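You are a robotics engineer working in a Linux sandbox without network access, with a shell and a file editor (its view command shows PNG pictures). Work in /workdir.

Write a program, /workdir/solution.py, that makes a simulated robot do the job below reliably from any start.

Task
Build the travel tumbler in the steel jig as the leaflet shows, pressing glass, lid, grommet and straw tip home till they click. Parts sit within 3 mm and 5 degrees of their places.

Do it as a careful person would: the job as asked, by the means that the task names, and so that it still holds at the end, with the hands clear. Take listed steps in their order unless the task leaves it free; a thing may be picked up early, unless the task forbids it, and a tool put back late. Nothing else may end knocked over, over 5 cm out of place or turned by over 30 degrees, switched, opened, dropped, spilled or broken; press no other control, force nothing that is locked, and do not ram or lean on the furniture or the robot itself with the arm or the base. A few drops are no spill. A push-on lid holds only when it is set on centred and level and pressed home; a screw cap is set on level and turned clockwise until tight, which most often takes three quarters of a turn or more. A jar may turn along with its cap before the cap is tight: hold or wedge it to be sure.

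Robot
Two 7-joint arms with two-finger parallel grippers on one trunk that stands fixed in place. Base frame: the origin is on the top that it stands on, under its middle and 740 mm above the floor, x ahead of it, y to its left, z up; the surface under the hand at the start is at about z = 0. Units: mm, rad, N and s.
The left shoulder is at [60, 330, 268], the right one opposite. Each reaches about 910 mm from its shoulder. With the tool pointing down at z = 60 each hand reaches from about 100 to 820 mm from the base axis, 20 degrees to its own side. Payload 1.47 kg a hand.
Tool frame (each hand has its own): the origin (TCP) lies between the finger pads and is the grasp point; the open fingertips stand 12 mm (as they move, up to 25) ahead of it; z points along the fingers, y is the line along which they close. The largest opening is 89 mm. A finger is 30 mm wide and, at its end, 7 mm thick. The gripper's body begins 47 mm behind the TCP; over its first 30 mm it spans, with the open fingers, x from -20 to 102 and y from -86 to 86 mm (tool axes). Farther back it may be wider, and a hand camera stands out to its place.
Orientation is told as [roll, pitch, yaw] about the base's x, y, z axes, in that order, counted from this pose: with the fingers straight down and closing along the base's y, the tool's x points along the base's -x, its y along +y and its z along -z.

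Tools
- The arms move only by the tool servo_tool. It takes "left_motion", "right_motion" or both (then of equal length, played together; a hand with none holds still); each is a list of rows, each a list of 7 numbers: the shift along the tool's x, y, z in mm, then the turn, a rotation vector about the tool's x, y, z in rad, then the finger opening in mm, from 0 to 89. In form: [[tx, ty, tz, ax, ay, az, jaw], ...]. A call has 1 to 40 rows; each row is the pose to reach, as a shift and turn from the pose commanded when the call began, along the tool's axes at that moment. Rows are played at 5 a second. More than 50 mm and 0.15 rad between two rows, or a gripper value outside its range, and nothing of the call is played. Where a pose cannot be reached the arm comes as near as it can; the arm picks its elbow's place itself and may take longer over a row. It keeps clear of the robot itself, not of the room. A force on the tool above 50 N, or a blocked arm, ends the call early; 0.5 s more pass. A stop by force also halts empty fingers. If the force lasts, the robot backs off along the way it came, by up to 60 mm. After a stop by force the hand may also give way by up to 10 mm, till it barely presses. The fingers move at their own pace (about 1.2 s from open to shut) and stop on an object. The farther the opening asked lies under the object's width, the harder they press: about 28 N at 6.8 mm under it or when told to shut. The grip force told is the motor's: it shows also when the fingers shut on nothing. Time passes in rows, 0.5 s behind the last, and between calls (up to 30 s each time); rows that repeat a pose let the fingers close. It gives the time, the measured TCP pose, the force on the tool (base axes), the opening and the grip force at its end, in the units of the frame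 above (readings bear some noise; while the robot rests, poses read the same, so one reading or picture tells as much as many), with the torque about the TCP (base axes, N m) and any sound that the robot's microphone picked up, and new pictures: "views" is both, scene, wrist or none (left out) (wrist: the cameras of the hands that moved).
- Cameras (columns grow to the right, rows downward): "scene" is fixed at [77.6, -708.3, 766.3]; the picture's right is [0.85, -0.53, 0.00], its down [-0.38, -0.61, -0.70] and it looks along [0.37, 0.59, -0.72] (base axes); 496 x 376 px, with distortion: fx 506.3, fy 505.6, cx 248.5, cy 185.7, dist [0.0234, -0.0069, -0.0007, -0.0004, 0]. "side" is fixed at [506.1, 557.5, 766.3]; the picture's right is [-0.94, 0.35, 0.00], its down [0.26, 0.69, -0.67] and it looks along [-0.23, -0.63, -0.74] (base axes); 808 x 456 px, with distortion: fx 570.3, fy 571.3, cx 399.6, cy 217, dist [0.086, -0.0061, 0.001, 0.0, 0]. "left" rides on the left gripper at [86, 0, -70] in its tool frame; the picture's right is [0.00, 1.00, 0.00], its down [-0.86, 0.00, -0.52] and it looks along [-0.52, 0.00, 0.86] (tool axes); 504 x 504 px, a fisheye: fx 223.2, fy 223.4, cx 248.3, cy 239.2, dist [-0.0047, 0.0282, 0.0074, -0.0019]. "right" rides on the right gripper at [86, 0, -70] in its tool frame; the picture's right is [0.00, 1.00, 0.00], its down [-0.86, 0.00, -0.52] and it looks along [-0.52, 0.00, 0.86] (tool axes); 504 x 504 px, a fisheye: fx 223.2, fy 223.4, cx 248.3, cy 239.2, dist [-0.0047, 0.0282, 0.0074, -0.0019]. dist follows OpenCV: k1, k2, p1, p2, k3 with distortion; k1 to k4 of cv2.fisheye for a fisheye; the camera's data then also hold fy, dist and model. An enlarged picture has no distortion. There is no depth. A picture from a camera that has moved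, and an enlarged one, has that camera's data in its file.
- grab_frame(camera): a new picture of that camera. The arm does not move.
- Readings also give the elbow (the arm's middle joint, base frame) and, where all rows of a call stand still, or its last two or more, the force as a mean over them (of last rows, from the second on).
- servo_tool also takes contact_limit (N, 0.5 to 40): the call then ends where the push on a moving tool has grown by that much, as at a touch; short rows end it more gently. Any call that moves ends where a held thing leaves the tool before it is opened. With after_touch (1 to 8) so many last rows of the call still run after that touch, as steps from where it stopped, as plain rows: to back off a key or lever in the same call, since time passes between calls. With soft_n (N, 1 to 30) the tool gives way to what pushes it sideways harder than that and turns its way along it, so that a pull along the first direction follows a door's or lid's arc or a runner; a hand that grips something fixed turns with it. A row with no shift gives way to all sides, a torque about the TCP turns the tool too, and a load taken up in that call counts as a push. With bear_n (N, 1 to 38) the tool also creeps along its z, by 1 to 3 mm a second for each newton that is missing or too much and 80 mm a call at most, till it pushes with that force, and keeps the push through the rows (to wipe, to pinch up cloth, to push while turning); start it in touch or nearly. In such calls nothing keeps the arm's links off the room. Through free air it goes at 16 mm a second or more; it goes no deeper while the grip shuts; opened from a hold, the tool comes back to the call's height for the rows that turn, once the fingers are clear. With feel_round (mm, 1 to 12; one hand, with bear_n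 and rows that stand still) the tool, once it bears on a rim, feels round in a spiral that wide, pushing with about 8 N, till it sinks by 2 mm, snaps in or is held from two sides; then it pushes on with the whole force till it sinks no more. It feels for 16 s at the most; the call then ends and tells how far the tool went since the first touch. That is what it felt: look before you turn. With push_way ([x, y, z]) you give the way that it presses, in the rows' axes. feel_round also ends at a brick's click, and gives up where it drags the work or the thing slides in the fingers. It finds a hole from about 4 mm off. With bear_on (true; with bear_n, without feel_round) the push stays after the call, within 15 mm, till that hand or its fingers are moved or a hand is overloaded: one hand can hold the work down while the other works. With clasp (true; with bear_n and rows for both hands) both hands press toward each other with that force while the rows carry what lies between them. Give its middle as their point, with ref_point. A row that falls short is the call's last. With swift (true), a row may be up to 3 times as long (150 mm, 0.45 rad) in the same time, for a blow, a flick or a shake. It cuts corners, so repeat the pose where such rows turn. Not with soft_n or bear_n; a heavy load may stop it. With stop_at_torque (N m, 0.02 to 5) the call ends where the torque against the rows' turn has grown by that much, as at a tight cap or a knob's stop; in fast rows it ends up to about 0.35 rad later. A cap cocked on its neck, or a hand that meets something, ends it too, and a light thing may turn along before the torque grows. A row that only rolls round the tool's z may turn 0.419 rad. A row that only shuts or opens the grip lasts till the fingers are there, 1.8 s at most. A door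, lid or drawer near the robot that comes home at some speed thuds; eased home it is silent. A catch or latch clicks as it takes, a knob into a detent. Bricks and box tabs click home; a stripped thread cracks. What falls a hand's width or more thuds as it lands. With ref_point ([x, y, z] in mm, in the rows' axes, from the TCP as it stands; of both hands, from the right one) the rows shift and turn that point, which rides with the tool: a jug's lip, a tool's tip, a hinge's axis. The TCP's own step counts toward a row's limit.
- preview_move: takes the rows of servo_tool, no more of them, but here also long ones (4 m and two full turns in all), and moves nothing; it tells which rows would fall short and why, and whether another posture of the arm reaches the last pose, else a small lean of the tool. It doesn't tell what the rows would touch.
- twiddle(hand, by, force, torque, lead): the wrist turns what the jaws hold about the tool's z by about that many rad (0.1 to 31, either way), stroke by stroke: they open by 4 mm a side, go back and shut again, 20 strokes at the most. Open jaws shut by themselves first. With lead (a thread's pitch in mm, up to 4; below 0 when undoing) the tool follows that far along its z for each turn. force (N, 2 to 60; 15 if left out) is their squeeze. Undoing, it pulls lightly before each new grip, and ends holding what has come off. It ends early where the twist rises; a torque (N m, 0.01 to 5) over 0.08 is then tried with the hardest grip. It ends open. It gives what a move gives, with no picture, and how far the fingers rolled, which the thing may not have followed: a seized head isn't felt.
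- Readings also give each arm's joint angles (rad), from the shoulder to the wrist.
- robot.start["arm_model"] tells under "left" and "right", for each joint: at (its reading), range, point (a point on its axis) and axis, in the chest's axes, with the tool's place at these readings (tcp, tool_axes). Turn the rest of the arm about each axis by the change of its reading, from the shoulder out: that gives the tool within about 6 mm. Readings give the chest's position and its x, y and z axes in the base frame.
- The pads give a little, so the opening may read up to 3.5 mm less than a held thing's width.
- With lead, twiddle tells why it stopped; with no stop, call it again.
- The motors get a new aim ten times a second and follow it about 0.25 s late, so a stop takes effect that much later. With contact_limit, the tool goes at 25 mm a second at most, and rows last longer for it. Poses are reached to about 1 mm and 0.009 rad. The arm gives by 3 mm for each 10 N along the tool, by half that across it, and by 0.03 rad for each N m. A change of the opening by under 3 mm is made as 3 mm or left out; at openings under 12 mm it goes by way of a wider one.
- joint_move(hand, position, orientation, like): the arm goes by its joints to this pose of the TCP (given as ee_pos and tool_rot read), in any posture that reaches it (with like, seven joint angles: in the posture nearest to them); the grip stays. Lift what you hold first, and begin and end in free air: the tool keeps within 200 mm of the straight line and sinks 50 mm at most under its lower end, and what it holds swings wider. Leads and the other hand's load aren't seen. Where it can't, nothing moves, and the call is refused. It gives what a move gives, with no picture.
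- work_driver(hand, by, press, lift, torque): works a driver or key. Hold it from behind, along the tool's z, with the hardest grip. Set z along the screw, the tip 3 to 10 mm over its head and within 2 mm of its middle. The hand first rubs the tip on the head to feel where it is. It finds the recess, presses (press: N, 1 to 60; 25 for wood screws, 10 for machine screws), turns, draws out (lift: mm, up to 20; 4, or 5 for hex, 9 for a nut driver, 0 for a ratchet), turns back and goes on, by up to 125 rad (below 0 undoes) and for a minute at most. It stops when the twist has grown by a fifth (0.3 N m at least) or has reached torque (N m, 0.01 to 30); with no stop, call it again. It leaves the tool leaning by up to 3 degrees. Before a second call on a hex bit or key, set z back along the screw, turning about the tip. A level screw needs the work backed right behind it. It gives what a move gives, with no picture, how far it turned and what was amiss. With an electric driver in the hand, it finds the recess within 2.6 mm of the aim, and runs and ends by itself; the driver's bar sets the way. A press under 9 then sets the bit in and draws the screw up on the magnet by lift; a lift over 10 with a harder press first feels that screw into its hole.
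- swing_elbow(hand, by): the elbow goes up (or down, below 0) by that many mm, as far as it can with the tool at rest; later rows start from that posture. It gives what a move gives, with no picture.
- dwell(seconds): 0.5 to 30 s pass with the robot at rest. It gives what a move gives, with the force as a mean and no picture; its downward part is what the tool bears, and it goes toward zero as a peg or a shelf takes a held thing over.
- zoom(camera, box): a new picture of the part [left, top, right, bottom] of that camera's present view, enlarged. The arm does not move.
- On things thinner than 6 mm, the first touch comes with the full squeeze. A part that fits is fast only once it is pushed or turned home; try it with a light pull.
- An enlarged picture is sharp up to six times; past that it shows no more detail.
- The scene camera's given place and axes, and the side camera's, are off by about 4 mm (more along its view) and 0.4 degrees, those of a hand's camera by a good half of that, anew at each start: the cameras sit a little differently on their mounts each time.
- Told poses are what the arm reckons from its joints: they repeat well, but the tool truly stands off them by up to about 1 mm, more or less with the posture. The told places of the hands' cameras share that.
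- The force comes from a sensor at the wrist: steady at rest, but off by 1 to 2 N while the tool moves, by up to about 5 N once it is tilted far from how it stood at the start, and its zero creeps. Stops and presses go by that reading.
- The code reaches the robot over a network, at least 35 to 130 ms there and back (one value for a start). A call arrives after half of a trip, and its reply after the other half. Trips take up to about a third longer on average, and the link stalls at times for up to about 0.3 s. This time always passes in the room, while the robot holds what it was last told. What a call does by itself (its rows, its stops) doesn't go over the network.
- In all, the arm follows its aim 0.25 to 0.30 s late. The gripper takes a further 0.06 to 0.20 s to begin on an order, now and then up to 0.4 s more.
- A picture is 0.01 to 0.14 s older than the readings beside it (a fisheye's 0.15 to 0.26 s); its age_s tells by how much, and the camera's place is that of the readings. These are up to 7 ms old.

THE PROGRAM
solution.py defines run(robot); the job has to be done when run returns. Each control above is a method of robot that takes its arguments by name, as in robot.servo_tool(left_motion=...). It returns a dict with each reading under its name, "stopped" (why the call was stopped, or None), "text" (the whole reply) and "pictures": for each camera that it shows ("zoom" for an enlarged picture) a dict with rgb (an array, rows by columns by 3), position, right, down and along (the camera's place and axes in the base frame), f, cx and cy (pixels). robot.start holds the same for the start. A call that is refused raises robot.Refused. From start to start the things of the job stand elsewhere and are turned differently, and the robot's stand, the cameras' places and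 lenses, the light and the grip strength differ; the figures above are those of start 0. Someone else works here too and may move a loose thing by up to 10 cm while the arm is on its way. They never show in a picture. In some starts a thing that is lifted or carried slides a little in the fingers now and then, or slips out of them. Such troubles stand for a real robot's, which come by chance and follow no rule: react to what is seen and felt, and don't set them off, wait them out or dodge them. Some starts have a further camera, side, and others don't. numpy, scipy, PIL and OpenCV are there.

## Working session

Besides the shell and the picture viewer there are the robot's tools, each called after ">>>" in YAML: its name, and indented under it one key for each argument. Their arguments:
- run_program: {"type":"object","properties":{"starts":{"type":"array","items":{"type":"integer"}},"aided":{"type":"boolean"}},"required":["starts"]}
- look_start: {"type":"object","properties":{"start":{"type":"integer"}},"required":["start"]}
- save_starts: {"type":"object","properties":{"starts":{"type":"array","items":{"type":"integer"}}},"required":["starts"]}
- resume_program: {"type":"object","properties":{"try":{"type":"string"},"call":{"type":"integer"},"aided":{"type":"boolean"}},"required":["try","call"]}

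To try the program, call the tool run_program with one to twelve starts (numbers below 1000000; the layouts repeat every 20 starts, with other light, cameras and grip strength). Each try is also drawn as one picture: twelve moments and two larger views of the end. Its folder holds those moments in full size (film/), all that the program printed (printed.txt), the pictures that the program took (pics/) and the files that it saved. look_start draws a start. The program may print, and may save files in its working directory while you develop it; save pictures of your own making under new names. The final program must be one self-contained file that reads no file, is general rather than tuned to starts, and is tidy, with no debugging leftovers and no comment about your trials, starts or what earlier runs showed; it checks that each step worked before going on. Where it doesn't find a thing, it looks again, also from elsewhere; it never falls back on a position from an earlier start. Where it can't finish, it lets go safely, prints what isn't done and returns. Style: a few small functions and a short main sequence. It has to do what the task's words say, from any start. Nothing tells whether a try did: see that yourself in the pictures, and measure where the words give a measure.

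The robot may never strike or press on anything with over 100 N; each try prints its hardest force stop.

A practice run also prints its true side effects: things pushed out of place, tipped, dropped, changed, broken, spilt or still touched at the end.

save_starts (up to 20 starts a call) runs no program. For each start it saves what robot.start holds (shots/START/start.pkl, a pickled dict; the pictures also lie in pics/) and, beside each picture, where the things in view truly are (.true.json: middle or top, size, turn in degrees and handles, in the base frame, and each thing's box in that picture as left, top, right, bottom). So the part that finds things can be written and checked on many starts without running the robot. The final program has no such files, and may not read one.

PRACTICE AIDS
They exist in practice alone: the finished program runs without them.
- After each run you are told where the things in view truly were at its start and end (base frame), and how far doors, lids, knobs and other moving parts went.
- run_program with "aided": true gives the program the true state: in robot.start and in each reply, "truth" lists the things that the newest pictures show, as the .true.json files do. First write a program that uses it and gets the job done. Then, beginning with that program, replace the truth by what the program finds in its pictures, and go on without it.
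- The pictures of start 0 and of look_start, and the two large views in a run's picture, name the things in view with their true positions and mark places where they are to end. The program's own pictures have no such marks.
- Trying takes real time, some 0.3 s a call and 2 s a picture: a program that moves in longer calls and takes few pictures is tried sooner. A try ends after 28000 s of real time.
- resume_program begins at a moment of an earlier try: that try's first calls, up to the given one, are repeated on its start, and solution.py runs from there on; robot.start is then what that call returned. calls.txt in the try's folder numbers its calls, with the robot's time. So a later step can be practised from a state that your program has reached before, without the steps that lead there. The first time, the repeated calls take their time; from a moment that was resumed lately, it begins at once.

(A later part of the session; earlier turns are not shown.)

```bash
cd /workdir && cat dev/vision.py dev/finder.py
```

```text
"""Builds the travel tumbler in its steel jig, part by part, as the leaflet shows.

Each part is found in the hand cameras' pictures, measured by fitting its outline to the edges
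of an enlarged picture, measured again in the fingers, and then set down by touch.
Lengths are in mm, angles in rad, forces in N; places are in the robot's base frame.
"""
from contextlib import suppress
from dataclasses import dataclass
from functools import lru_cache
from itertools import product

import cv2
import numpy as np
from scipy.optimize import least_squares
from scipy.spatial.transform import Rotation

UP = np.array([0.0, 0.0, 1.0])
RIGHT = np.array([0.0, -1.0, 0.0])
EYE = np.eye(3)
YAWS = np.arange(24) * np.pi / 12
TRAY_FLOOR = 5.0
LOOP_OFFSET = 38.8      # from the carry ring's middle to the middle of its loop
LEAFLET_WIDTH, LEAFLET_HEIGHT, LEAFLET_LEAN = 440.0, 270.0, 0.33
MAST = np.array([[x, y, 700.0] for x in (-60, 60) for y in (-60, 60)])
FOUND = 0.55            # least score of a part that counts as found
SURE = 0.45             # least share of a part's edges that a picture has to confirm


@dataclass(frozen=True)
class Part:
    name: str
    colour: str
    outline: tuple           # (radius, height) corners of its section, counted from its foot
    top: tuple               # inner and outer radius of its top face
    seat: float = 0.0        # height of its foot in the finished tumbler
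    grip_width: float = 0.0
    grip_depth: float = 0.0  # how far the fingertips reach down over its top
    pinch: float = 0.0       # for a part taken by its wall: from its middle to the middle between the fingers
    push_gap: float = 0.0    # opening with which the fingertips stand on its top
    click: bool = False
    soft: bool = False
    loop: tuple = ()         # section of a loop on its side

    @property
    def height(self):
        return max(z for _, z in self.outline)

    @property
    def radius(self):
        return max(r for r, _ in self.outline)


JIG = Part("jig", "steel", ((0, 0), (54.6, 0), (54.6, 22), (32.1, 22), (30.1, 20), (30.1, 12), (0, 12)), (32.1, 54.6))
HOLDER = Part("straw holder", "tray", ((0, 0), (13, 0), (13, 25), (0, 25)), (0, 13))
BOOT = Part("boot", "teal",
            ((0, 0), (27, 0), (29.5, 2.9), (29.5, 27.4), (28.1, 28), (26.9, 26.6), (26.9, 4), (0, 4)), (26.9, 29.5),
            seat=12, grip_width=8, grip_depth=15, pinch=25.9, push_gap=50, soft=True)
GLASS = Part("glass", "clear",
             ((0, 0), (24, 0), (26.5, 2.8), (26.5, 58.6), (24.2, 58.6), (24.2, 130), (22.4, 130), (22.4, 4), (0, 4)),
             (22.35, 24.25), seat=16, grip_width=48.5, grip_depth=38, push_gap=38, click=True)
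BAND = Part("cork band", "cork", ((25.8, 0), (28.5, 0.5), (28.5, 41.5), (25.8, 42), (24.8, 41), (24.8, 1)), (24.8, 28.5),
            seat=74, grip_width=56.9, grip_depth=26, push_gap=40)
RING = Part("carry ring", "orange", ((25.8, 0), (28.5, 0.5), (28.5, 11.5), (25.8, 12), (24.8, 11), (24.8, 1)), (24.8, 28.5),
            seat=116, grip_width=8.5, grip_depth=5.5, pinch=24.2, push_gap=40,
            loop=((9.7, 0), (12.8, 0.3), (12.8, 11.5), (9.7, 12), (8.8, 11), (8.8, 1)))
LID = Part("lid", "black",
           ((8.45, 0), (20, 0), (22, 2), (22, 9), (27.5, 9.4), (27.5, 26), (26.5, 27), (9.5, 27), (8.45, 26)), (9.5, 26.5),
           seat=137, grip_width=54.9, grip_depth=19, click=True)
GROMMET = Part("grommet", "white",
               ((4.55, 0), (7, 0), (8.2, 1.2), (8.2, 10), (12.45, 10), (12.45, 19), (6.4, 19), (4.55, 17)), (4.55, 12.45),
               seat=154, grip_width=24.9, grip_depth=11.5, click=True, soft=True)
STRAW = Part("straw", "bore", ((0, 0), (4, 0), (4, 194.5), (3.3, 195), (0, 195)), (0, 3.3),
             seat=20, grip_width=8, grip_depth=34)
TIP = Part("straw tip", "teal", ((4.2, 0), (7.5, 0), (7.5, 11), (4.5, 32), (2.95, 32), (2.95, 12), (4.2, 12)), (2.95, 6),
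           seat=203, grip_width=15, grip_depth=28, click=True)
STEPS = (BOOT, GLASS, BAND, RING, LID, GROMMET, STRAW, TIP)
SHARES = {"left": STEPS[:4], "right": STEPS[4:]}     # which hand has which parts on its tray
HOSTS = dict(zip(STEPS, (JIG, JIG, GLASS, GLASS, GLASS, LID, GROMMET, STRAW)))     # what each part is centred on


def turn(rotation_vector):
    return Rotation.from_rotvec(rotation_vector).as_matrix()


def unit(v):
    return v / np.maximum(np.linalg.norm(v, axis=-1, keepdims=True), 1e-9)


def circle(n):
    a = (np.arange(n) + 0.5) * 2 * np.pi / n
    return np.stack([np.cos(a), np.sin(a), 0 * a], 1)


@lru_cache
def section_mask(outline):
    """The inside of a section, in tenths of a millimetre, a little short of its edges."""
    corners = (np.array(outline) * 10 + [0, 2]).round().astype(np.int32)
    solid = cv2.fillPoly(np.zeros(corners.max(0)[::-1] + 4, np.uint8), [corners], 1)
    return cv2.erode(solid, np.ones((5, 5), np.uint8)) > 0


@dataclass(frozen=True)
class Body:
    """A part at a place: the middle of its foot, and its axes (z along it, x toward a loop)."""
    part: Part
    foot: np.ndarray
    axes: np.ndarray
    match: float = 0.0      # share of its edges that a picture confirmed

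    def at(self, height):
        return self.foot + height * self.axes[:, 2]

    @property
    def top(self):
        return self.at(self.part.height)

    @property
    def tilt(self):
        return np.arccos(np.clip(unit(self.axes[:, 2])[2], -1, 1))

    def moved(self, rotation, shift):
        return Body(self.part, rotation @ self.foot + shift, rotation @ self.axes, self.match)

    def shifted(self, shift):
        return self.moved(EYE, shift)

    def sections(self):
        yield np.array(self.part.outline, float), self.foot
        if self.part.loop:
            yield np.array(self.part.loop, float), self.foot + LOOP_OFFSET * self.axes[:, 0]

    def hull(self, margin=0.0):
        """Points on circles round its foot and its top."""
        return np.vstack([foot + (circle(12) * (outline[:, 0].max() + margin) + z * UP) @ self.axes.T
                          for outline, foot in self.sections() for z in (-margin, self.part.height + margin)])

    def contains(self, points):
        inside = np.zeros(points.shape[:-1], bool)
        for outline, foot in self.sections():
            solid = section_mask(tuple(map(tuple, outline)))
            q = (points - foot) @ np.linalg.inv(self.axes).T
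            r = np.clip(np.hypot(q[..., 0], q[..., 1]) * 10 + 0.5, 0, solid.shape[1] - 1).astype(int)
            inside |= solid[np.clip(q[..., 2] * 10 + 2.5, 0, solid.shape[0] - 1).astype(int), r]
        return inside

    def edges(self, eye, hiders=()):
        """Points and directions of the rims and flanks that can be seen from eye."""
        points, ways = [], []
        for outline, foot in self.sections():
            e = np.linalg.solve(self.axes, eye - foot)
            for (r, z), (r0, z0), (r1, z1) in zip(np.roll(outline, 1, 0), outline, np.roll(outline, -1, 0)):
                if r0 > 0 and (r0 - r) * (z1 - z0) > (z0 - z) * (r1 - r0):
                    ring = circle(int(np.clip(3 * r0, 32, 80)))
                    points.append(foot + (ring * r0 + z0 * UP) @ self.axes.T)
                    ways.append(np.cross(UP, ring) @ self.axes.T)
                if z1 - z0 > 7:
                    cosine = (r0 + (r1 - r0) * (e[2] - z0) / (z1 - z0)) / max(np.hypot(e[0], e[1]), 1e-6)
                    for side in (-1, 1) if abs(cosine) < 1 else ():
                        a = np.arctan2(e[1], e[0]) + side * np.arccos(cosine)
                        ends = np.array([[r0, r0, z0], [r1, r1, z1]]) * [np.cos(a), np.sin(a), 1]
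                        line = np.linspace(*ends, int(np.clip((z1 - z0) / 2, 8, 30)))[1:-1]
                        points.append(foot + line @ self.axes.T)
                        ways.append(np.tile(self.axes @ unit(ends[1] - ends[0]), (len(line), 1)))
        points, ways = np.vstack(points), np.vstack(ways)
        steps = np.r_[0.5, 1.0, np.arange(1.5, 40, 1.2), np.arange(40, 200, 2.5)]
        rays = points[:, None] + steps[:, None] * unit(eye - points)[:, None]
        near = steps < np.linalg.norm(eye - points, axis=1, keepdims=True) - 25
        hidden = np.any([(thing.contains(rays) & near).any(1) for thing in (self, *hiders)], 0)
        return points[~hidden], ways[~hidden]


def standing(part, x, y, z, heading=0.0):
    return Body(part, np.array([x, y, z], float), turn(heading * UP))


class View:
    """A picture with its camera; fix is the correction (shift, turn) of the camera's told place."""

    def __init__(self, picture, fix=np.zeros(6), white=np.ones(3)):
        told = np.stack([picture["right"], picture["down"], picture["along"]], 1)
        self.eye = picture["position"] + told @ fix[:3]
        self.axes = told @ turn(fix[3:])
        self.focal = np.array([picture["f"], picture.get("fy", picture["f"])])
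        self.middle = np.array([picture["cx"], picture["cy"]])
        self.fisheye = picture["dist"] if picture.get("model") == "fisheye" else None
        self.rgb = (picture["rgb"] / white).astype(np.float32)
        self.told = np.array(picture["position"]), told

    def pixels(self, points):
        q = (points - self.eye) @ self.axes
        if self.fisheye is None:
            return q[..., :2] / np.maximum(q[..., 2:], 1) * self.focal + self.middle
        r = np.maximum(np.linalg.norm(q[..., :2], axis=-1, keepdims=True), 1e-9)
        a = np.arctan2(r, q[..., 2:])
        bent = a * (1 + sum(k * np.minimum(a, 1.3) ** (2 * i + 2) for i, k in enumerate(self.fisheye)))
        return q[..., :2] / r * bent * self.focal + self.middle

    def shows(self, uv):
        size = np.array(self.rgb.shape[1::-1])
        within = ((uv > 3) & (uv < size - 4)).all(-1)
        if self.fisheye is not None:
            within &= np.linalg.norm(uv - self.middle, axis=-1) < 0.48 * size[0]
        return within


def sample(image, uv):
    uv = np.asarray(uv, np.float32)
    return cv2.remap(image, uv[..., 0], uv[..., 1], cv2.INTER_LINEAR, borderMode=cv2.BORDER_REPLICATE)


def gradients(rgb, blur, seen=slice(None)):
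    """Products xx, xy, yy of the colour gradients, in units of the picture's grain."""
    tone = cv2.GaussianBlur(np.sqrt(rgb + 8), (0, 0), blur)
    gx, gy = cv2.Sobel(tone, -1, 1, 0), cv2.Sobel(tone, -1, 0, 1)
    tensor = np.stack([(gx * gx).sum(2), (gx * gy).sum(2), (gy * gy).sum(2)], -1)
    return tensor / (np.median((tensor[..., 0] + tensor[..., 2])[seen]) + 0.02 / blur ** 2)


def edge_strength(tensor, normal):
    """How clearly an edge runs across the normal, from 0 to 1."""
    xx, xy, yy = tensor[..., 0], tensor[..., 1], tensor[..., 2]
    nx, ny = normal[..., 0], normal[..., 1]
    across = np.sqrt(np.maximum((xx - yy) * (nx * nx - ny * ny) + 4 * xy * nx * ny, 0))
    return across / (across + 4)


def edge_terms(view, body, pivot, hiders):
    """Pixels of a body's edges, their normals, and how they move as it shifts and turns about pivot."""
    points, ways = body.edges(view.eye, hiders)
    shown = view.shows(view.pixels(points))
    points, ways = points[shown], ways[shown]
    uv = view.pixels(points)
    along = unit(view.pixels(points + 0.1 * ways) - uv)
    motions = [e + 0 * points for e in EYE] + [np.cross(e, points - pivot) for e in EYE]
    slopes = np.stack([(view.pixels(points + 0.01 * m) - uv) / 0.01 for m in motions], -1)
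    return uv, along[:, ::-1] * [1, -1], slopes


def nudged(body, pivot, change):
    rotation = turn(change[3:])
    return body.moved(rotation, pivot - rotation @ pivot + change[:3])


def fit(view, guess, pivot, doubt, frame=EYE, hiders=()):
    """Fits a body to a picture's edges.

    doubt: how far the guess may be off (one sigma), as shifts along and turns about the frame's axes.
    """
    basis = np.kron(np.eye(2), frame) * doubt
    scale = view.focal[0] / np.linalg.norm(pivot - view.eye)
    state = np.zeros(6)

    def terms():
        change = basis @ state
        uv, normal, slopes = edge_terms(view, nudged(guess, pivot, change), pivot + change[:3], hiders)
        return uv, normal, slopes @ basis

    for step, reach in ((1.0, None), (0.35, 1.4)):
        uv, normal, slopes = terms()
        if len(uv) < 20:
            return Body(guess.part, guess.foot, guess.axes)
        tensor = gradients(view.rgb, max(0.55 * step * scale, 1.0))
        state += best_on_grid(tensor, uv, normal, slopes / scale, scale, step, reach, state)
    tensor = gradients(view.rgb, max(0.1 * scale, 1.0))
    for width in (0.8, 0.6, 0.45, 0.35, 0.35):
        uv, normal, slopes = terms()
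        if len(uv) < 20:
            return Body(guess.part, guess.foot, guess.axes)
        offset, strength = nearest_edges(tensor, uv, normal, max(width * scale, 1.5))
        rows = np.einsum("ni,nij->nj", normal, slopes) / scale
        weight = strength ** 2 / (1 + (offset / (0.5 * width * scale)) ** 2) * 60 / len(uv) / 0.12 ** 2
        state += np.linalg.solve(rows.T @ (rows * weight[:, None]) + np.eye(6),
                                 rows.T @ (weight * offset / scale) - state)
    body = nudged(guess, pivot, basis @ state)
    confirmed = (strength > 0.42) & (np.abs(offset) < max(0.25 * scale, 1.0))
    return Body(body.part, body.foot, body.axes, confirmed.mean())


def best_on_grid(tensor, uv, normal, slopes, scale, step, reach, state):
    """The change of state, tried on a grid, that lays the most edge points on edges."""
    keep = slice(None, None, len(uv) // 150 + 1)
    uv, normal, slopes = uv[keep], normal[keep], slopes[keep]
    seen = np.einsum("ni,nij->nj", normal, slopes)
    effects, ways = np.linalg.eigh(seen.T @ seen / len(seen))
    ticks = []
    for effect in np.sqrt(np.maximum(effects, 1e-12)) * 1.4:
        n = min(int(min(2.5 * effect, reach or np.inf) / step), 12)
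        ticks.append(np.arange(-n, n + 1) * step / effect)
    trials = np.stack(np.meshgrid(*ticks), -1).reshape(-1, 6) @ ways.T
    cost = ((trials + state) ** 2).sum(1)
    trials = trials[np.argsort(cost)[:20000]]
    spots = uv + np.einsum("nij,kj->kni", slopes, trials) * scale
    score = edge_strength(sample(tensor, spots), normal).mean(1)
    return trials[np.argmax(score - 0.004 * ((trials + state) ** 2).sum(1))]


def nearest_edges(tensor, uv, normal, width):
    """For each point, how far along its normal the best nearby edge lies, and that edge's strength."""
    ticks = np.linspace(-1.5 * width, 1.5 * width, 25)
    profile = edge_strength(sample(tensor, uv[:, None] + ticks[:, None] * normal[:, None]), normal[:, None])
    before, here, after = profile[:, :-2], profile[:, 1:-1], profile[:, 2:]
    peaks = here * ((here >= before) & (here > after))
    best = np.arange(len(uv)), np.argmax(peaks * np.exp(-0.5 * (ticks[1:-1] / width) ** 2), 1)
    curve = np.maximum(2 * here[best] - before[best] - after[best], 1e-6)
    between = np.clip((after[best] - before[best]) / (2 * curve), -0.5, 0.5)
    return ticks[1:-1][best[1]] + between * (ticks[1] - ticks[0]), peaks[best]


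def likeness(rgb, colour):
    """How much each pixel of a plan looks like a colour, from 0 to 1."""
    tone = np.log(cv2.GaussianBlur(rgb, (0, 0), 0.7) + 4)
    red, blue, light = tone[..., 0] - tone[..., 1], tone[..., 2] - tone[..., 1], tone.mean(2)

    def over(value, limit, soft=0.05):
        return np.clip(0.5 + (value - limit) / (2 * soft), 0, 1)

    if colour == "teal":
        return over(-red, 0.48, 0.12) * over(blue, -0.16)
    if colour == "tray":
        return over(red, 0.35, 0.1) * over(blue, -0.17)
    if colour == "cork":
        return over(red, 0.14) * over(-red, -0.48) * over(-blue, 0.14)
    if colour == "orange":
        return over(red, 0.48) * over(-blue, 0.22, 0.08)
    if colour in ("clear", "bore"):
        size, depth = (5, 0.1) if colour == "clear" else (11, 0.6)
        return over(cv2.morphologyEx(light, cv2.MORPH_BLACKHAT, np.ones((size, size))), depth, 0.8 * depth)
    grey = over(red, -0.13) * over(-red, -0.25) * over(blue, -0.13)
    usual = np.median(light[light > 2.5])
    return grey * (over(usual - light, -0.3, 0.2) if colour == "black" else over(light - usual, 0.1, 0.15))


class Plan:
    """A grid on the bench, onto which views are laid at any height."""

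    def __init__(self, middle, half_x, half_y, step):
        self.middle, self.step = middle * [1, 1, 0], step
        grid = np.mgrid[-half_x:half_x:step, -half_y:half_y:step, 0:1][..., 0]
        self.points = (np.moveaxis(grid, 0, -1) + self.middle).astype(np.float32)

    def lay(self, view, z):
        uv = view.pixels(self.points + z * UP)
        return sample(cv2.GaussianBlur(view.rgb, (0, 0), 0.6), uv), view.shows(uv)

    def round_mean(self, image, inner, outer, wave=np.ones_like):
        """The mean over a ring about each point, weighted by a wave of twice the angle."""
        size = int(outer / self.step) + 2
        x, y = np.mgrid[-size:size + 1, -size:size + 1]
        r = np.hypot(x, y)
        ring = np.clip(r - inner / self.step + 0.5, 0, 1) * np.clip(outer / self.step - r + 0.5, 0, 1)
        return cv2.filter2D(image.astype(np.float32), -1, ring / ring.sum() * wave(2 * np.arctan2(y, x)))

    def edges(self, view, z):
        """Edge strength at a height, times the cosine and the sine of twice the edge's direction."""
        rgb, seen = self.lay(view, z)
        tensor = gradients(rgb, 0.8, seen if seen.any() else ~seen)
        field = np.array([tensor[..., 2] - tensor[..., 0], 2 * tensor[..., 1]])
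        size = np.linalg.norm(field, axis=0) + 1e-6
        return field / (size + 4 * np.sqrt(size))

    def colour(self, view, colour, z):
        rgb, seen = self.lay(view, z)
        return likeness(rgb, colour) * seen

    def face_score(self, view, colour, z, inner, outer):
        """How well a ring of a colour, with other colours round it, shows about each point."""
        shade = self.colour(view, colour, z)
        return self.round_mean(shade, inner, outer) - 0.7 * self.round_mean(shade, outer + 3, outer + 10)

    def rim_score(self, view, z, *radii):
        field = self.edges(view, z)
        return np.mean([self.round_mean(field[0], r - 0.8, r + 0.8, np.cos)
                        + self.round_mean(field[1], r - 0.8, r + 0.8, np.sin) for r in radii], 0)

    def rod_score(self, view, z):
        """How well flanks that run away from the camera's foot point show near each point."""
        field, away = self.edges(view, z), 2 * bearing(np.moveaxis(self.points - view.eye, -1, 0))
        return self.round_mean(-field[0] * np.cos(away) - field[1] * np.sin(away), 0, 6)

    def score(self, view, part):
        """How much a view speaks for the part standing at each point, from 0 to about 1."""
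        top = part.height + TRAY_FLOOR * (part is not JIG)
        if part is TIP:
            return np.mean([self.face_score(view, part.colour, z, 0, 6) for z in (12, 22, 32)], 0)
        face = self.face_score(view, part.colour, top, *part.top)
        if part is GLASS:
            return face + self.face_score(view, part.colour, TRAY_FLOOR + 58, 24.25, 26.5)
        if part is STRAW:
            rod = np.mean([self.rod_score(view, z) for z in range(50, 200, 35)], 0)
            return 0.4 * cv2.dilate(face, np.ones((7, 7))) + rod
        return 0.6 * (face + self.rim_score(view, top, *part.top))

    def likeliest(self, views, part, taken=()):
        """The best place for a part, clear of the bodies that have taken theirs, and its score."""
        seen = [self.lay(view, part.height)[1] for view in views]
        scores = [cv2.dilate(self.score(view, part), np.ones((3, 3))) * shown for view, shown in zip(views, seen)]
        total = cv2.GaussianBlur(sum(np.sqrt(np.maximum(s, 0)) for s in scores) / np.maximum(sum(seen), 1.3), (0, 0), 1)
        for body in taken:
            total[np.linalg.norm((self.points - body.foot)[..., :2], axis=-1) < body.part.radius] = 0
        best = np.unravel_index(np.argmax(total), total.shape)
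        return self.points[best].astype(float), total[best] ** 2

    def share(self, views, colour):
        """How much of a colour the views that see each point show there."""
        seen = sum(self.lay(view, 0)[1] for view in views)
        return (sum(self.colour(view, colour, 0) for view in views) / np.maximum(seen, 1)).astype(np.float32)


def loop_heading(views, place):
    """Which way the loop of the carry ring at a place points."""
    plan, ways = Plan(place, 70, 70, 1.0), circle(180)
    score = sum(plan.round_mean(plan.colour(view, RING.colour, TRAY_FLOOR + RING.height), 8.5, 12.7) for view in views)
    return bearing(ways[np.argmax(sample(score, 70 + LOOP_OFFSET * ways[None, :, 1::-1]))])


def find_trays(plan, views):
    """The middles of the two red trays, the left one first."""
    red = cv2.GaussianBlur(plan.share(views, "tray"), (0, 0), 70 / plan.step, borderType=cv2.BORDER_CONSTANT)
    middles = []
    for _ in range(2):
        middles.append(plan.points[np.unravel_index(np.argmax(red), red.shape)].astype(float))
        red[np.linalg.norm(plan.points - middles[-1], axis=-1) < 230] = 0
    return sorted(middles, key=lambda middle: -middle[1])


def find_leaflet(plan, views):
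    """The two ends of the leaflet's front foot edge, the right one first, or None."""
    paper = cv2.morphologyEx(np.uint8(plan.share(views, "white") > 0.6), cv2.MORPH_CLOSE, np.ones((3, 3)))
    _, labels, sizes, _ = cv2.connectedComponentsWithStats(paper)
    if len(sizes) < 2 or sizes[1:, cv2.CC_STAT_AREA].max() * plan.step ** 2 < 15000:
        return None
    sheet = labels == 1 + np.argmax(sizes[1:, cv2.CC_STAT_AREA])
    columns = np.flatnonzero(sheet.any(0))
    front = plan.points[sheet.argmax(0)[columns], columns].astype(float)
    lines = [(front[i], unit(front[j] - front[i])) for i in range(0, len(front), 8) for j in range(i + 24, len(front), 8)]
    on_edge = max((np.abs(np.cross(front - start, way)[:, 2]) < 5 for start, way in lines), key=np.sum)
    return front[on_edge][[0, -1]]
```

```bash
cd /workdir && cat dev/motion.py dev/tail.py dev/build.sh dev/sum.sh dev/seg.sh
```

```text
class Trouble(Exception):
    """A step did not work."""


def wrapped(angle):
    return (angle + np.pi) % (2 * np.pi) - np.pi


def bearing(v):
    return np.arctan2(v[1], v[0])


def rotation_vector(rotation):
    return Rotation.from_matrix(rotation).as_rotvec()


def pointing_down(yaw, lean=0.0):
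    return turn(yaw * UP) @ turn([0, lean, 0]) @ np.diag([-1.0, 1.0, -1.0])


def fingertips(gap):
    """How far the fingertips stand ahead of the grasp point."""
    return np.interp(gap, [0, 8, 25, 48, 58, 70, 89], [24.5, 25.2, 25.2, 23.3, 21.6, 18.6, 12.4])


@dataclass(frozen=True)
class Pose:
    place: np.ndarray
    axes: np.ndarray

    @property
    def yaw(self):
        return bearing(self.axes[:, 1]) - np.pi / 2

    def shifted(self, shift):
        return Pose(self.place + shift, self.axes)

    def at_height(self, z):
        return self.shifted((z - self.place[2]) * UP)

    def to_base(self, body):
        return body.moved(self.axes, self.place)

    def to_tool(self, body):
        return body.moved(self.axes.T, -self.axes.T @ self.place)


@dataclass(frozen=True)
class Fingers:
    """The two fingers, as things that hide edges from the hand's camera."""
    pose: Pose
    gap: float

    def contains(self, points):
        x, y, z = np.moveaxis((points - self.pose.place) @ self.pose.axes, -1, 0)
        outside, back = np.abs(y) - self.gap / 2, fingertips(self.gap) - z
        return (np.abs(x) < 16.5) & (back > -1.5) & (outside > -1.2) & (outside < 9 + 0.35 * back)


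class Link:
    """The robot, its newest readings, and how many joints were heard to click and not to come apart again."""

    def __init__(self, robot):
        self.robot, self.readings = robot, robot.start
        self.clicks = 0

    def listen(self, reply):
        heard = " ".join(line for line in reply["text"].splitlines() if line.startswith("heard"))
        self.clicks += heard.count("snap") - heard.count("pop")
        return reply

    def servo(self, **order):
        self.readings = self.listen(self.robot.servo_tool(**order))
        return self.readings["stopped"]


class Hand:
    """One arm with its gripper and camera."""

    def __init__(self, link, name, side):
        self.link, self.name, self.side = link, name, side
        self.shoulder = np.array([60.0, 330.0 * side, 268.0])
        self.easy_yaw = side * np.pi / 2
        self.aim, self.jaw = self.pose, 89.0
        self.held = None
        self.fix = np.zeros(6)
        self.first_picture, self.first_pose = link.readings["pictures"][name], self.pose
        housing = np.median(self.first_picture["rgb"][420:470, 170:330], axis=(0, 1))
        self.white = housing / housing.mean()

    def reading(self, what):
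        return np.array(self.link.readings[f"{self.name}_{what}"], float)

    @property
    def pose(self):
        turned = Rotation.from_euler("xyz", self.reading("tool_rot")).as_matrix()
        return Pose(self.reading("ee_pos"), turned @ pointing_down(0))

    @property
    def force(self):
        return self.reading("ft_force")

    @property
    def gap(self):
        return float(self.reading("finger_gap"))

    @property
    def empty(self):
        return self.gap < self.jaw + 0.8

    def play(self, poses, **options):
        """Plays poses as rows; tells why they were stopped, if they were."""
        back = self.aim.axes.T
        rows = [[*back @ (p.place - self.aim.place), *rotation_vector(back @ p.axes), self.jaw] for p in poses]
        stopped = self.link.servo(**{f"{self.name}_motion": np.array(rows).tolist()}, **options)
        pose, self.aim = self.pose, poses[-1]
        if stopped or np.abs(self.force).max() < 3:
            unloaded = pose.place - self.force * [0.15, 0.15, 0.3] * bool(stopped)
            trust = 1 if stopped or np.linalg.norm(unloaded - self.aim.place) > 1.5 else 0.5
            astray = np.linalg.norm(rotation_vector(self.aim.axes.T @ pose.axes)) > 0.016
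            self.aim = Pose(self.aim.place + trust * (unloaded - self.aim.place), pose.axes if astray else self.aim.axes)
        if self.held and (self.empty or "left the" in (stopped or "")):
            lost, self.held = self.held, None
            raise Trouble(f"the {lost.part.name} slipped out of the fingers")
        return stopped

    def unwound(self, pose, twist=np.pi):
        """A pose's yaw, in the turn that is nearest to twist from the arm's own direction."""
        usual = bearing(pose.place - self.shoulder) + twist
        return usual + wrapped(pose.yaw - usual)

    def way(self, start, goal, shares):
        """Poses between two, turning the way round that the wrist's range allows."""
        yaws = self.unwound(start, np.pi + self.side * self.reading("joint angles")[6]), self.unwound(goal)
        tilts = [rotation_vector(pointing_down(p.yaw).T @ p.axes) for p in (start, goal)]
        return [Pose(start.place + s * (goal.place - start.place),
                     pointing_down(yaws[0] + s * (yaws[1] - yaws[0])) @ turn(tilts[0] + s * (tilts[1] - tilts[0])))
                for s in shares]

    def move(self, goal, step=35.0, **options):
        """Goes straight to a pose; tells whether a touch stopped it."""
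        coarse = self.way(self.aim, goal, np.linspace(0, 1, 9))
        swing = sum(np.linalg.norm(rotation_vector(a.axes.T @ b.axes)) for a, b in zip(coarse, coarse[1:]))
        n = int(max(np.linalg.norm(goal.place - self.aim.place) / step, swing / 0.13)) + 1
        poses = self.way(self.aim, goal, np.arange(1, n + 1) / n) + [goal]
        calls = np.array_split(poses, max(int(swing / 2.8), len(poses) // 40) + 1)
        for rows in calls:
            stopped = self.play(list(rows), **options)
            if stopped:
                return self.move(goal, step, **options) if "left the" in stopped else True
        return False

    def go(self, goal, step=35.0):
        if self.move(goal, step) or np.linalg.norm(self.pose.place - goal.place) > 8:
            raise Trouble(f"the {self.name} arm did not get where it was sent")

    def feel(self, goal, step=3.0, limit=3.0):
        return self.move(goal, step, contact_limit=limit)

    def nudge(self, shift):
        return self.play([self.aim.shifted(shift)] * 2)

    def set_jaw(self, opening):
        self.jaw = float(np.clip(opening, 0, 89))
        self.play([self.aim] * 3)

    def camera(self):
        """The hand camera's data for the pose that the hand now has."""
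        rotation = self.pose.axes @ self.first_pose.axes.T
        data = dict(self.first_picture)
        data.update({key: rotation @ data[key] for key in ("right", "down", "along")})
        data["position"] = self.pose.place + rotation @ (data["position"] - self.first_pose.place)
        return data

    def wide_view(self):
        reply = self.link.listen(self.link.robot.grab_frame(camera=self.name))
        return View(reply["pictures"][self.name], self.fix, self.white)

    def close_view(self, *points):
        """An enlarged picture that takes in the points."""
        wide = View(self.camera(), self.fix)
        uv = wide.pixels(np.vstack(points))
        low, high = uv.min(0), uv.max(0)
        size = np.array(wide.rgb.shape[1::-1])
        half = np.clip((high - low).max() / 2, size[0] / 12, size[0] / 3)
        middle = np.clip((low + high) / 2, half, size - half)
        box = np.r_[middle - half, middle + half].astype(int).tolist()
        reply = self.link.listen(self.link.robot.zoom(camera=self.name, box=box))
        return View(reply["pictures"]["zoom"], self.fix, self.white)


# ---- development logging (not part of the final program)
import builtins, pickle, time, functools, traceback
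from PIL import Image
np.set_printoptions(precision=1, suppress=True, linewidth=250)
_S = dict(depth=0, n=0, truth={}, t0=time.process_time(), cell=None)
def log(*a):
    with open('log.txt', 'a') as f: builtins.print(' '*_S['depth'], *a, file=f)
def print(*a):
    builtins.print(*a); log('PRINT', *a)
def _short(x):
    if isinstance(x, Part): return x.name
    if isinstance(x, Hand): return x.name
    if isinstance(x, (float, np.floating)): return '%.2f' % x
    if isinstance(x, (bool, np.bool_, int)): return str(x)
    if isinstance(x, dict): return _short(list(x))
    if isinstance(x, (tuple, list)): return '(' + ','.join(_short(y) for y in x) + ')'
    return ''
def _wrap(name):
    f = globals()[name]
    @functools.wraps(f)
    def g(*a, **k):
        if a and isinstance(a[0], Cell): _S['cell'] = a[0]
        log('>', name, *[s for s in map(_short, a) if s], 'call', _S['n']); _S['depth'] += 1
        try: r = f(*a, **k)
        except Exception as e:
            log('!', name, type(e).__name__, e); raise
        finally: _S['depth'] -= 1
        if r is not None and _short(r): log('<', name, _short(r))
        if name == 'calibrate': log('  fix', a[1].fix*[1, 1, 1, 1e3, 1e3, 1e3], 'jig', a[0].things[JIG].foot)
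        return r
    globals()[name] = g
for _n in 'survey search calibrate choose_grasp pick sight line_up bear_down insert lower push_home settle install recover put_back aim_loop follow_jig locate withdraw'.split():
    if _n in globals(): _wrap(_n)
_servo = Link.servo
def servo(self, **o):
    r = _servo(self, **o); R = self.readings; _S['n'] += 1
    h = 'left' if 'left_motion' in o else 'right'; rows = o[h+'_motion']
    extra = [l[:150] for l in R['text'].split('\n') if not l.startswith(('left_', 'right_', 'chest', 'time_s', 'left joints', 'right joints'))]
    extra = ' | '.join(extra).split(': the force on the tool changed')[0]
    log('.', h[0], len(rows), 't%.0f' % R['time_s'], R[h+'_ee_pos'], np.degrees(R[h+'_tool_rot']), 'F', R[h+'_ft_force'], 'gap', R[h+'_finger_gap'], R[h+'_grip_force'], extra)
    return r
Link.servo = servo
def _centre(t):
    a = np.radians(t['yaw']); return np.array(t['centre']) - 11.5*np.array([np.cos(a), np.sin(a), 0])*('ring' in t['name'])
_fit = fit
def fit(view, guess, pivot, doubt, frame=EYE, hiders=()):
    t = time.process_time(); b = _fit(view, guess, pivot, doubt, frame, hiders); t = time.process_time()-t
    T = _S['truth'].get(b.part.name.split()[-1]); c = b.at(b.part.height/2)
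    log('fit', b.part.name, 'm%.2f' % b.match, 'mid', c, 'moved', c-guess.at(b.part.height/2), 'tilt', np.degrees(unit(b.axes[:, 2])[:2]), 'head %.0f' % np.degrees(bearing(b.axes[:, 0])) if b.part.loop else '',
        *(('ERR', c-_centre(T), 'T', T['tilt'], T['yaw']) if T else ()), '#%d %.1fs' % (_S['n'], t))
    im = (255*np.clip(view.rgb/255, 0, 1)**.7).astype(np.uint8)
    for u in view.pixels(b.edges(view.eye, hiders)[0]): cv2.circle(im, tuple((u*16).astype(int)), 10, (255, 255, 0), -1, cv2.LINE_AA, 4)
    nm = 'fit%03d_%s' % (_S['n'], b.part.name.split()[-1]); Image.fromarray(im).save(nm+'.jpg', quality=88)
    d = dict(view.__dict__); d['rgb'] = d['rgb'].astype(np.float16)
    H = [('F', h.pose.place, h.pose.axes, h.gap) if isinstance(h, Fingers) else (h.part.name, h.foot, h.axes) for h in hiders]
    pickle.dump(dict(view=d, guess=(guess.part.name, guess.foot, guess.axes), pivot=pivot, doubt=doubt, frame=frame, hiders=H, truth=T, result=(b.foot, b.axes, b.match)), open(nm+'.pkl', 'wb'))
    return b
_least = least_squares
def least_squares(*a, **k):
    r = _least(*a, **k); log('calib worst %.1f' % np.abs(r.fun).max()); return r
_likeliest = Plan.likeliest
def likeliest(self, views, part, *a):
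    r = _likeliest(self, views, part, *a); log('likeliest', part.name, r[0], '%.2f' % r[1]); return r
Plan.likeliest = likeliest
class _Spy:
    def __init__(s, robot): s.r = robot
    def __getattr__(s, k):
        v = getattr(s.r, k)
        if k not in ('zoom', 'grab_frame'): return v
        def g(**a):
            r = v(**a); _S['n'] += 1
            _S['truth'] = {t['name'].split()[-1]: t for t in r.get('truth', [])}
            for n, t in _S['truth'].items():
                o = _S.setdefault('last', {}).get(n); _S['last'][n] = t
                if o and n == 'ring' and o['centre'][2] == t['centre'][2] > 100 and abs(o['yaw']-t['yaw']) >= 2: log('WATCH ring yaw', o['yaw'], '->', t['yaw'], '#%d' % _S['n'])
                if o and n not in ('towel', 'leaflet', 'tray') and o['centre'][2] == t['centre'][2] and not any(h.held for h in _S['cell'].hands if h.held and h.held.part.name.endswith(n)) and np.linalg.norm(np.subtract(o['centre'], t['centre'])) > 6: log('WATCH moved', n, o['centre'], t['centre'])
                if t.get('tilt', 0) > 15 and n not in ('towel', 'leaflet'): log('TILTED', n, t['centre'], t['tilt'], t['yaw'])
            return r
        return g
_run = run
def run(robot):
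    t = time.time()
    try: _run(_Spy(robot))
    except Exception: log(traceback.format_exc()); raise
    log('END real %.0f cpu %.0f' % (time.time()-t, time.process_time()-_S['t0']), 'clicks', _S['cell'].link.clicks)
cd /workdir; cat dev/vision.py dev/finder.py dev/motion.py dev/job.py > solution.py
[ "$1" = final ] || cat dev/tail.py >> solution.py
python -c "import solution"; rm -rf __pycache__
# sum.sh run : compact log
grep -v '^ *\. ' /workdir/runs/$1/log.txt | grep -v 'choose_grasp.*call\|> line_up\|> sight\|> bear_down\|> pick\|> seated\|> insert\|< seated True\|likeliest.* \(0.[789]\|1\.\)' | sed -e 's/^ *//' -e 's/  */ /g' -e 's/\[ /[/g' -e 's/ \]/]/g' -e 's/ [0-9.]*s$//' | cut -c1-${2:-170}
# seg.sh run from-pattern to-pattern
sed -n "/$2/,/$3/p" /workdir/runs/$1/log.txt | sed -e 's/^ *//' -e 's/stopped in row/stop/' -e 's/  */ /g' -e 's/\[ /[/g' -e 's/, /,/g' | cut -c1-${4:-150}
```

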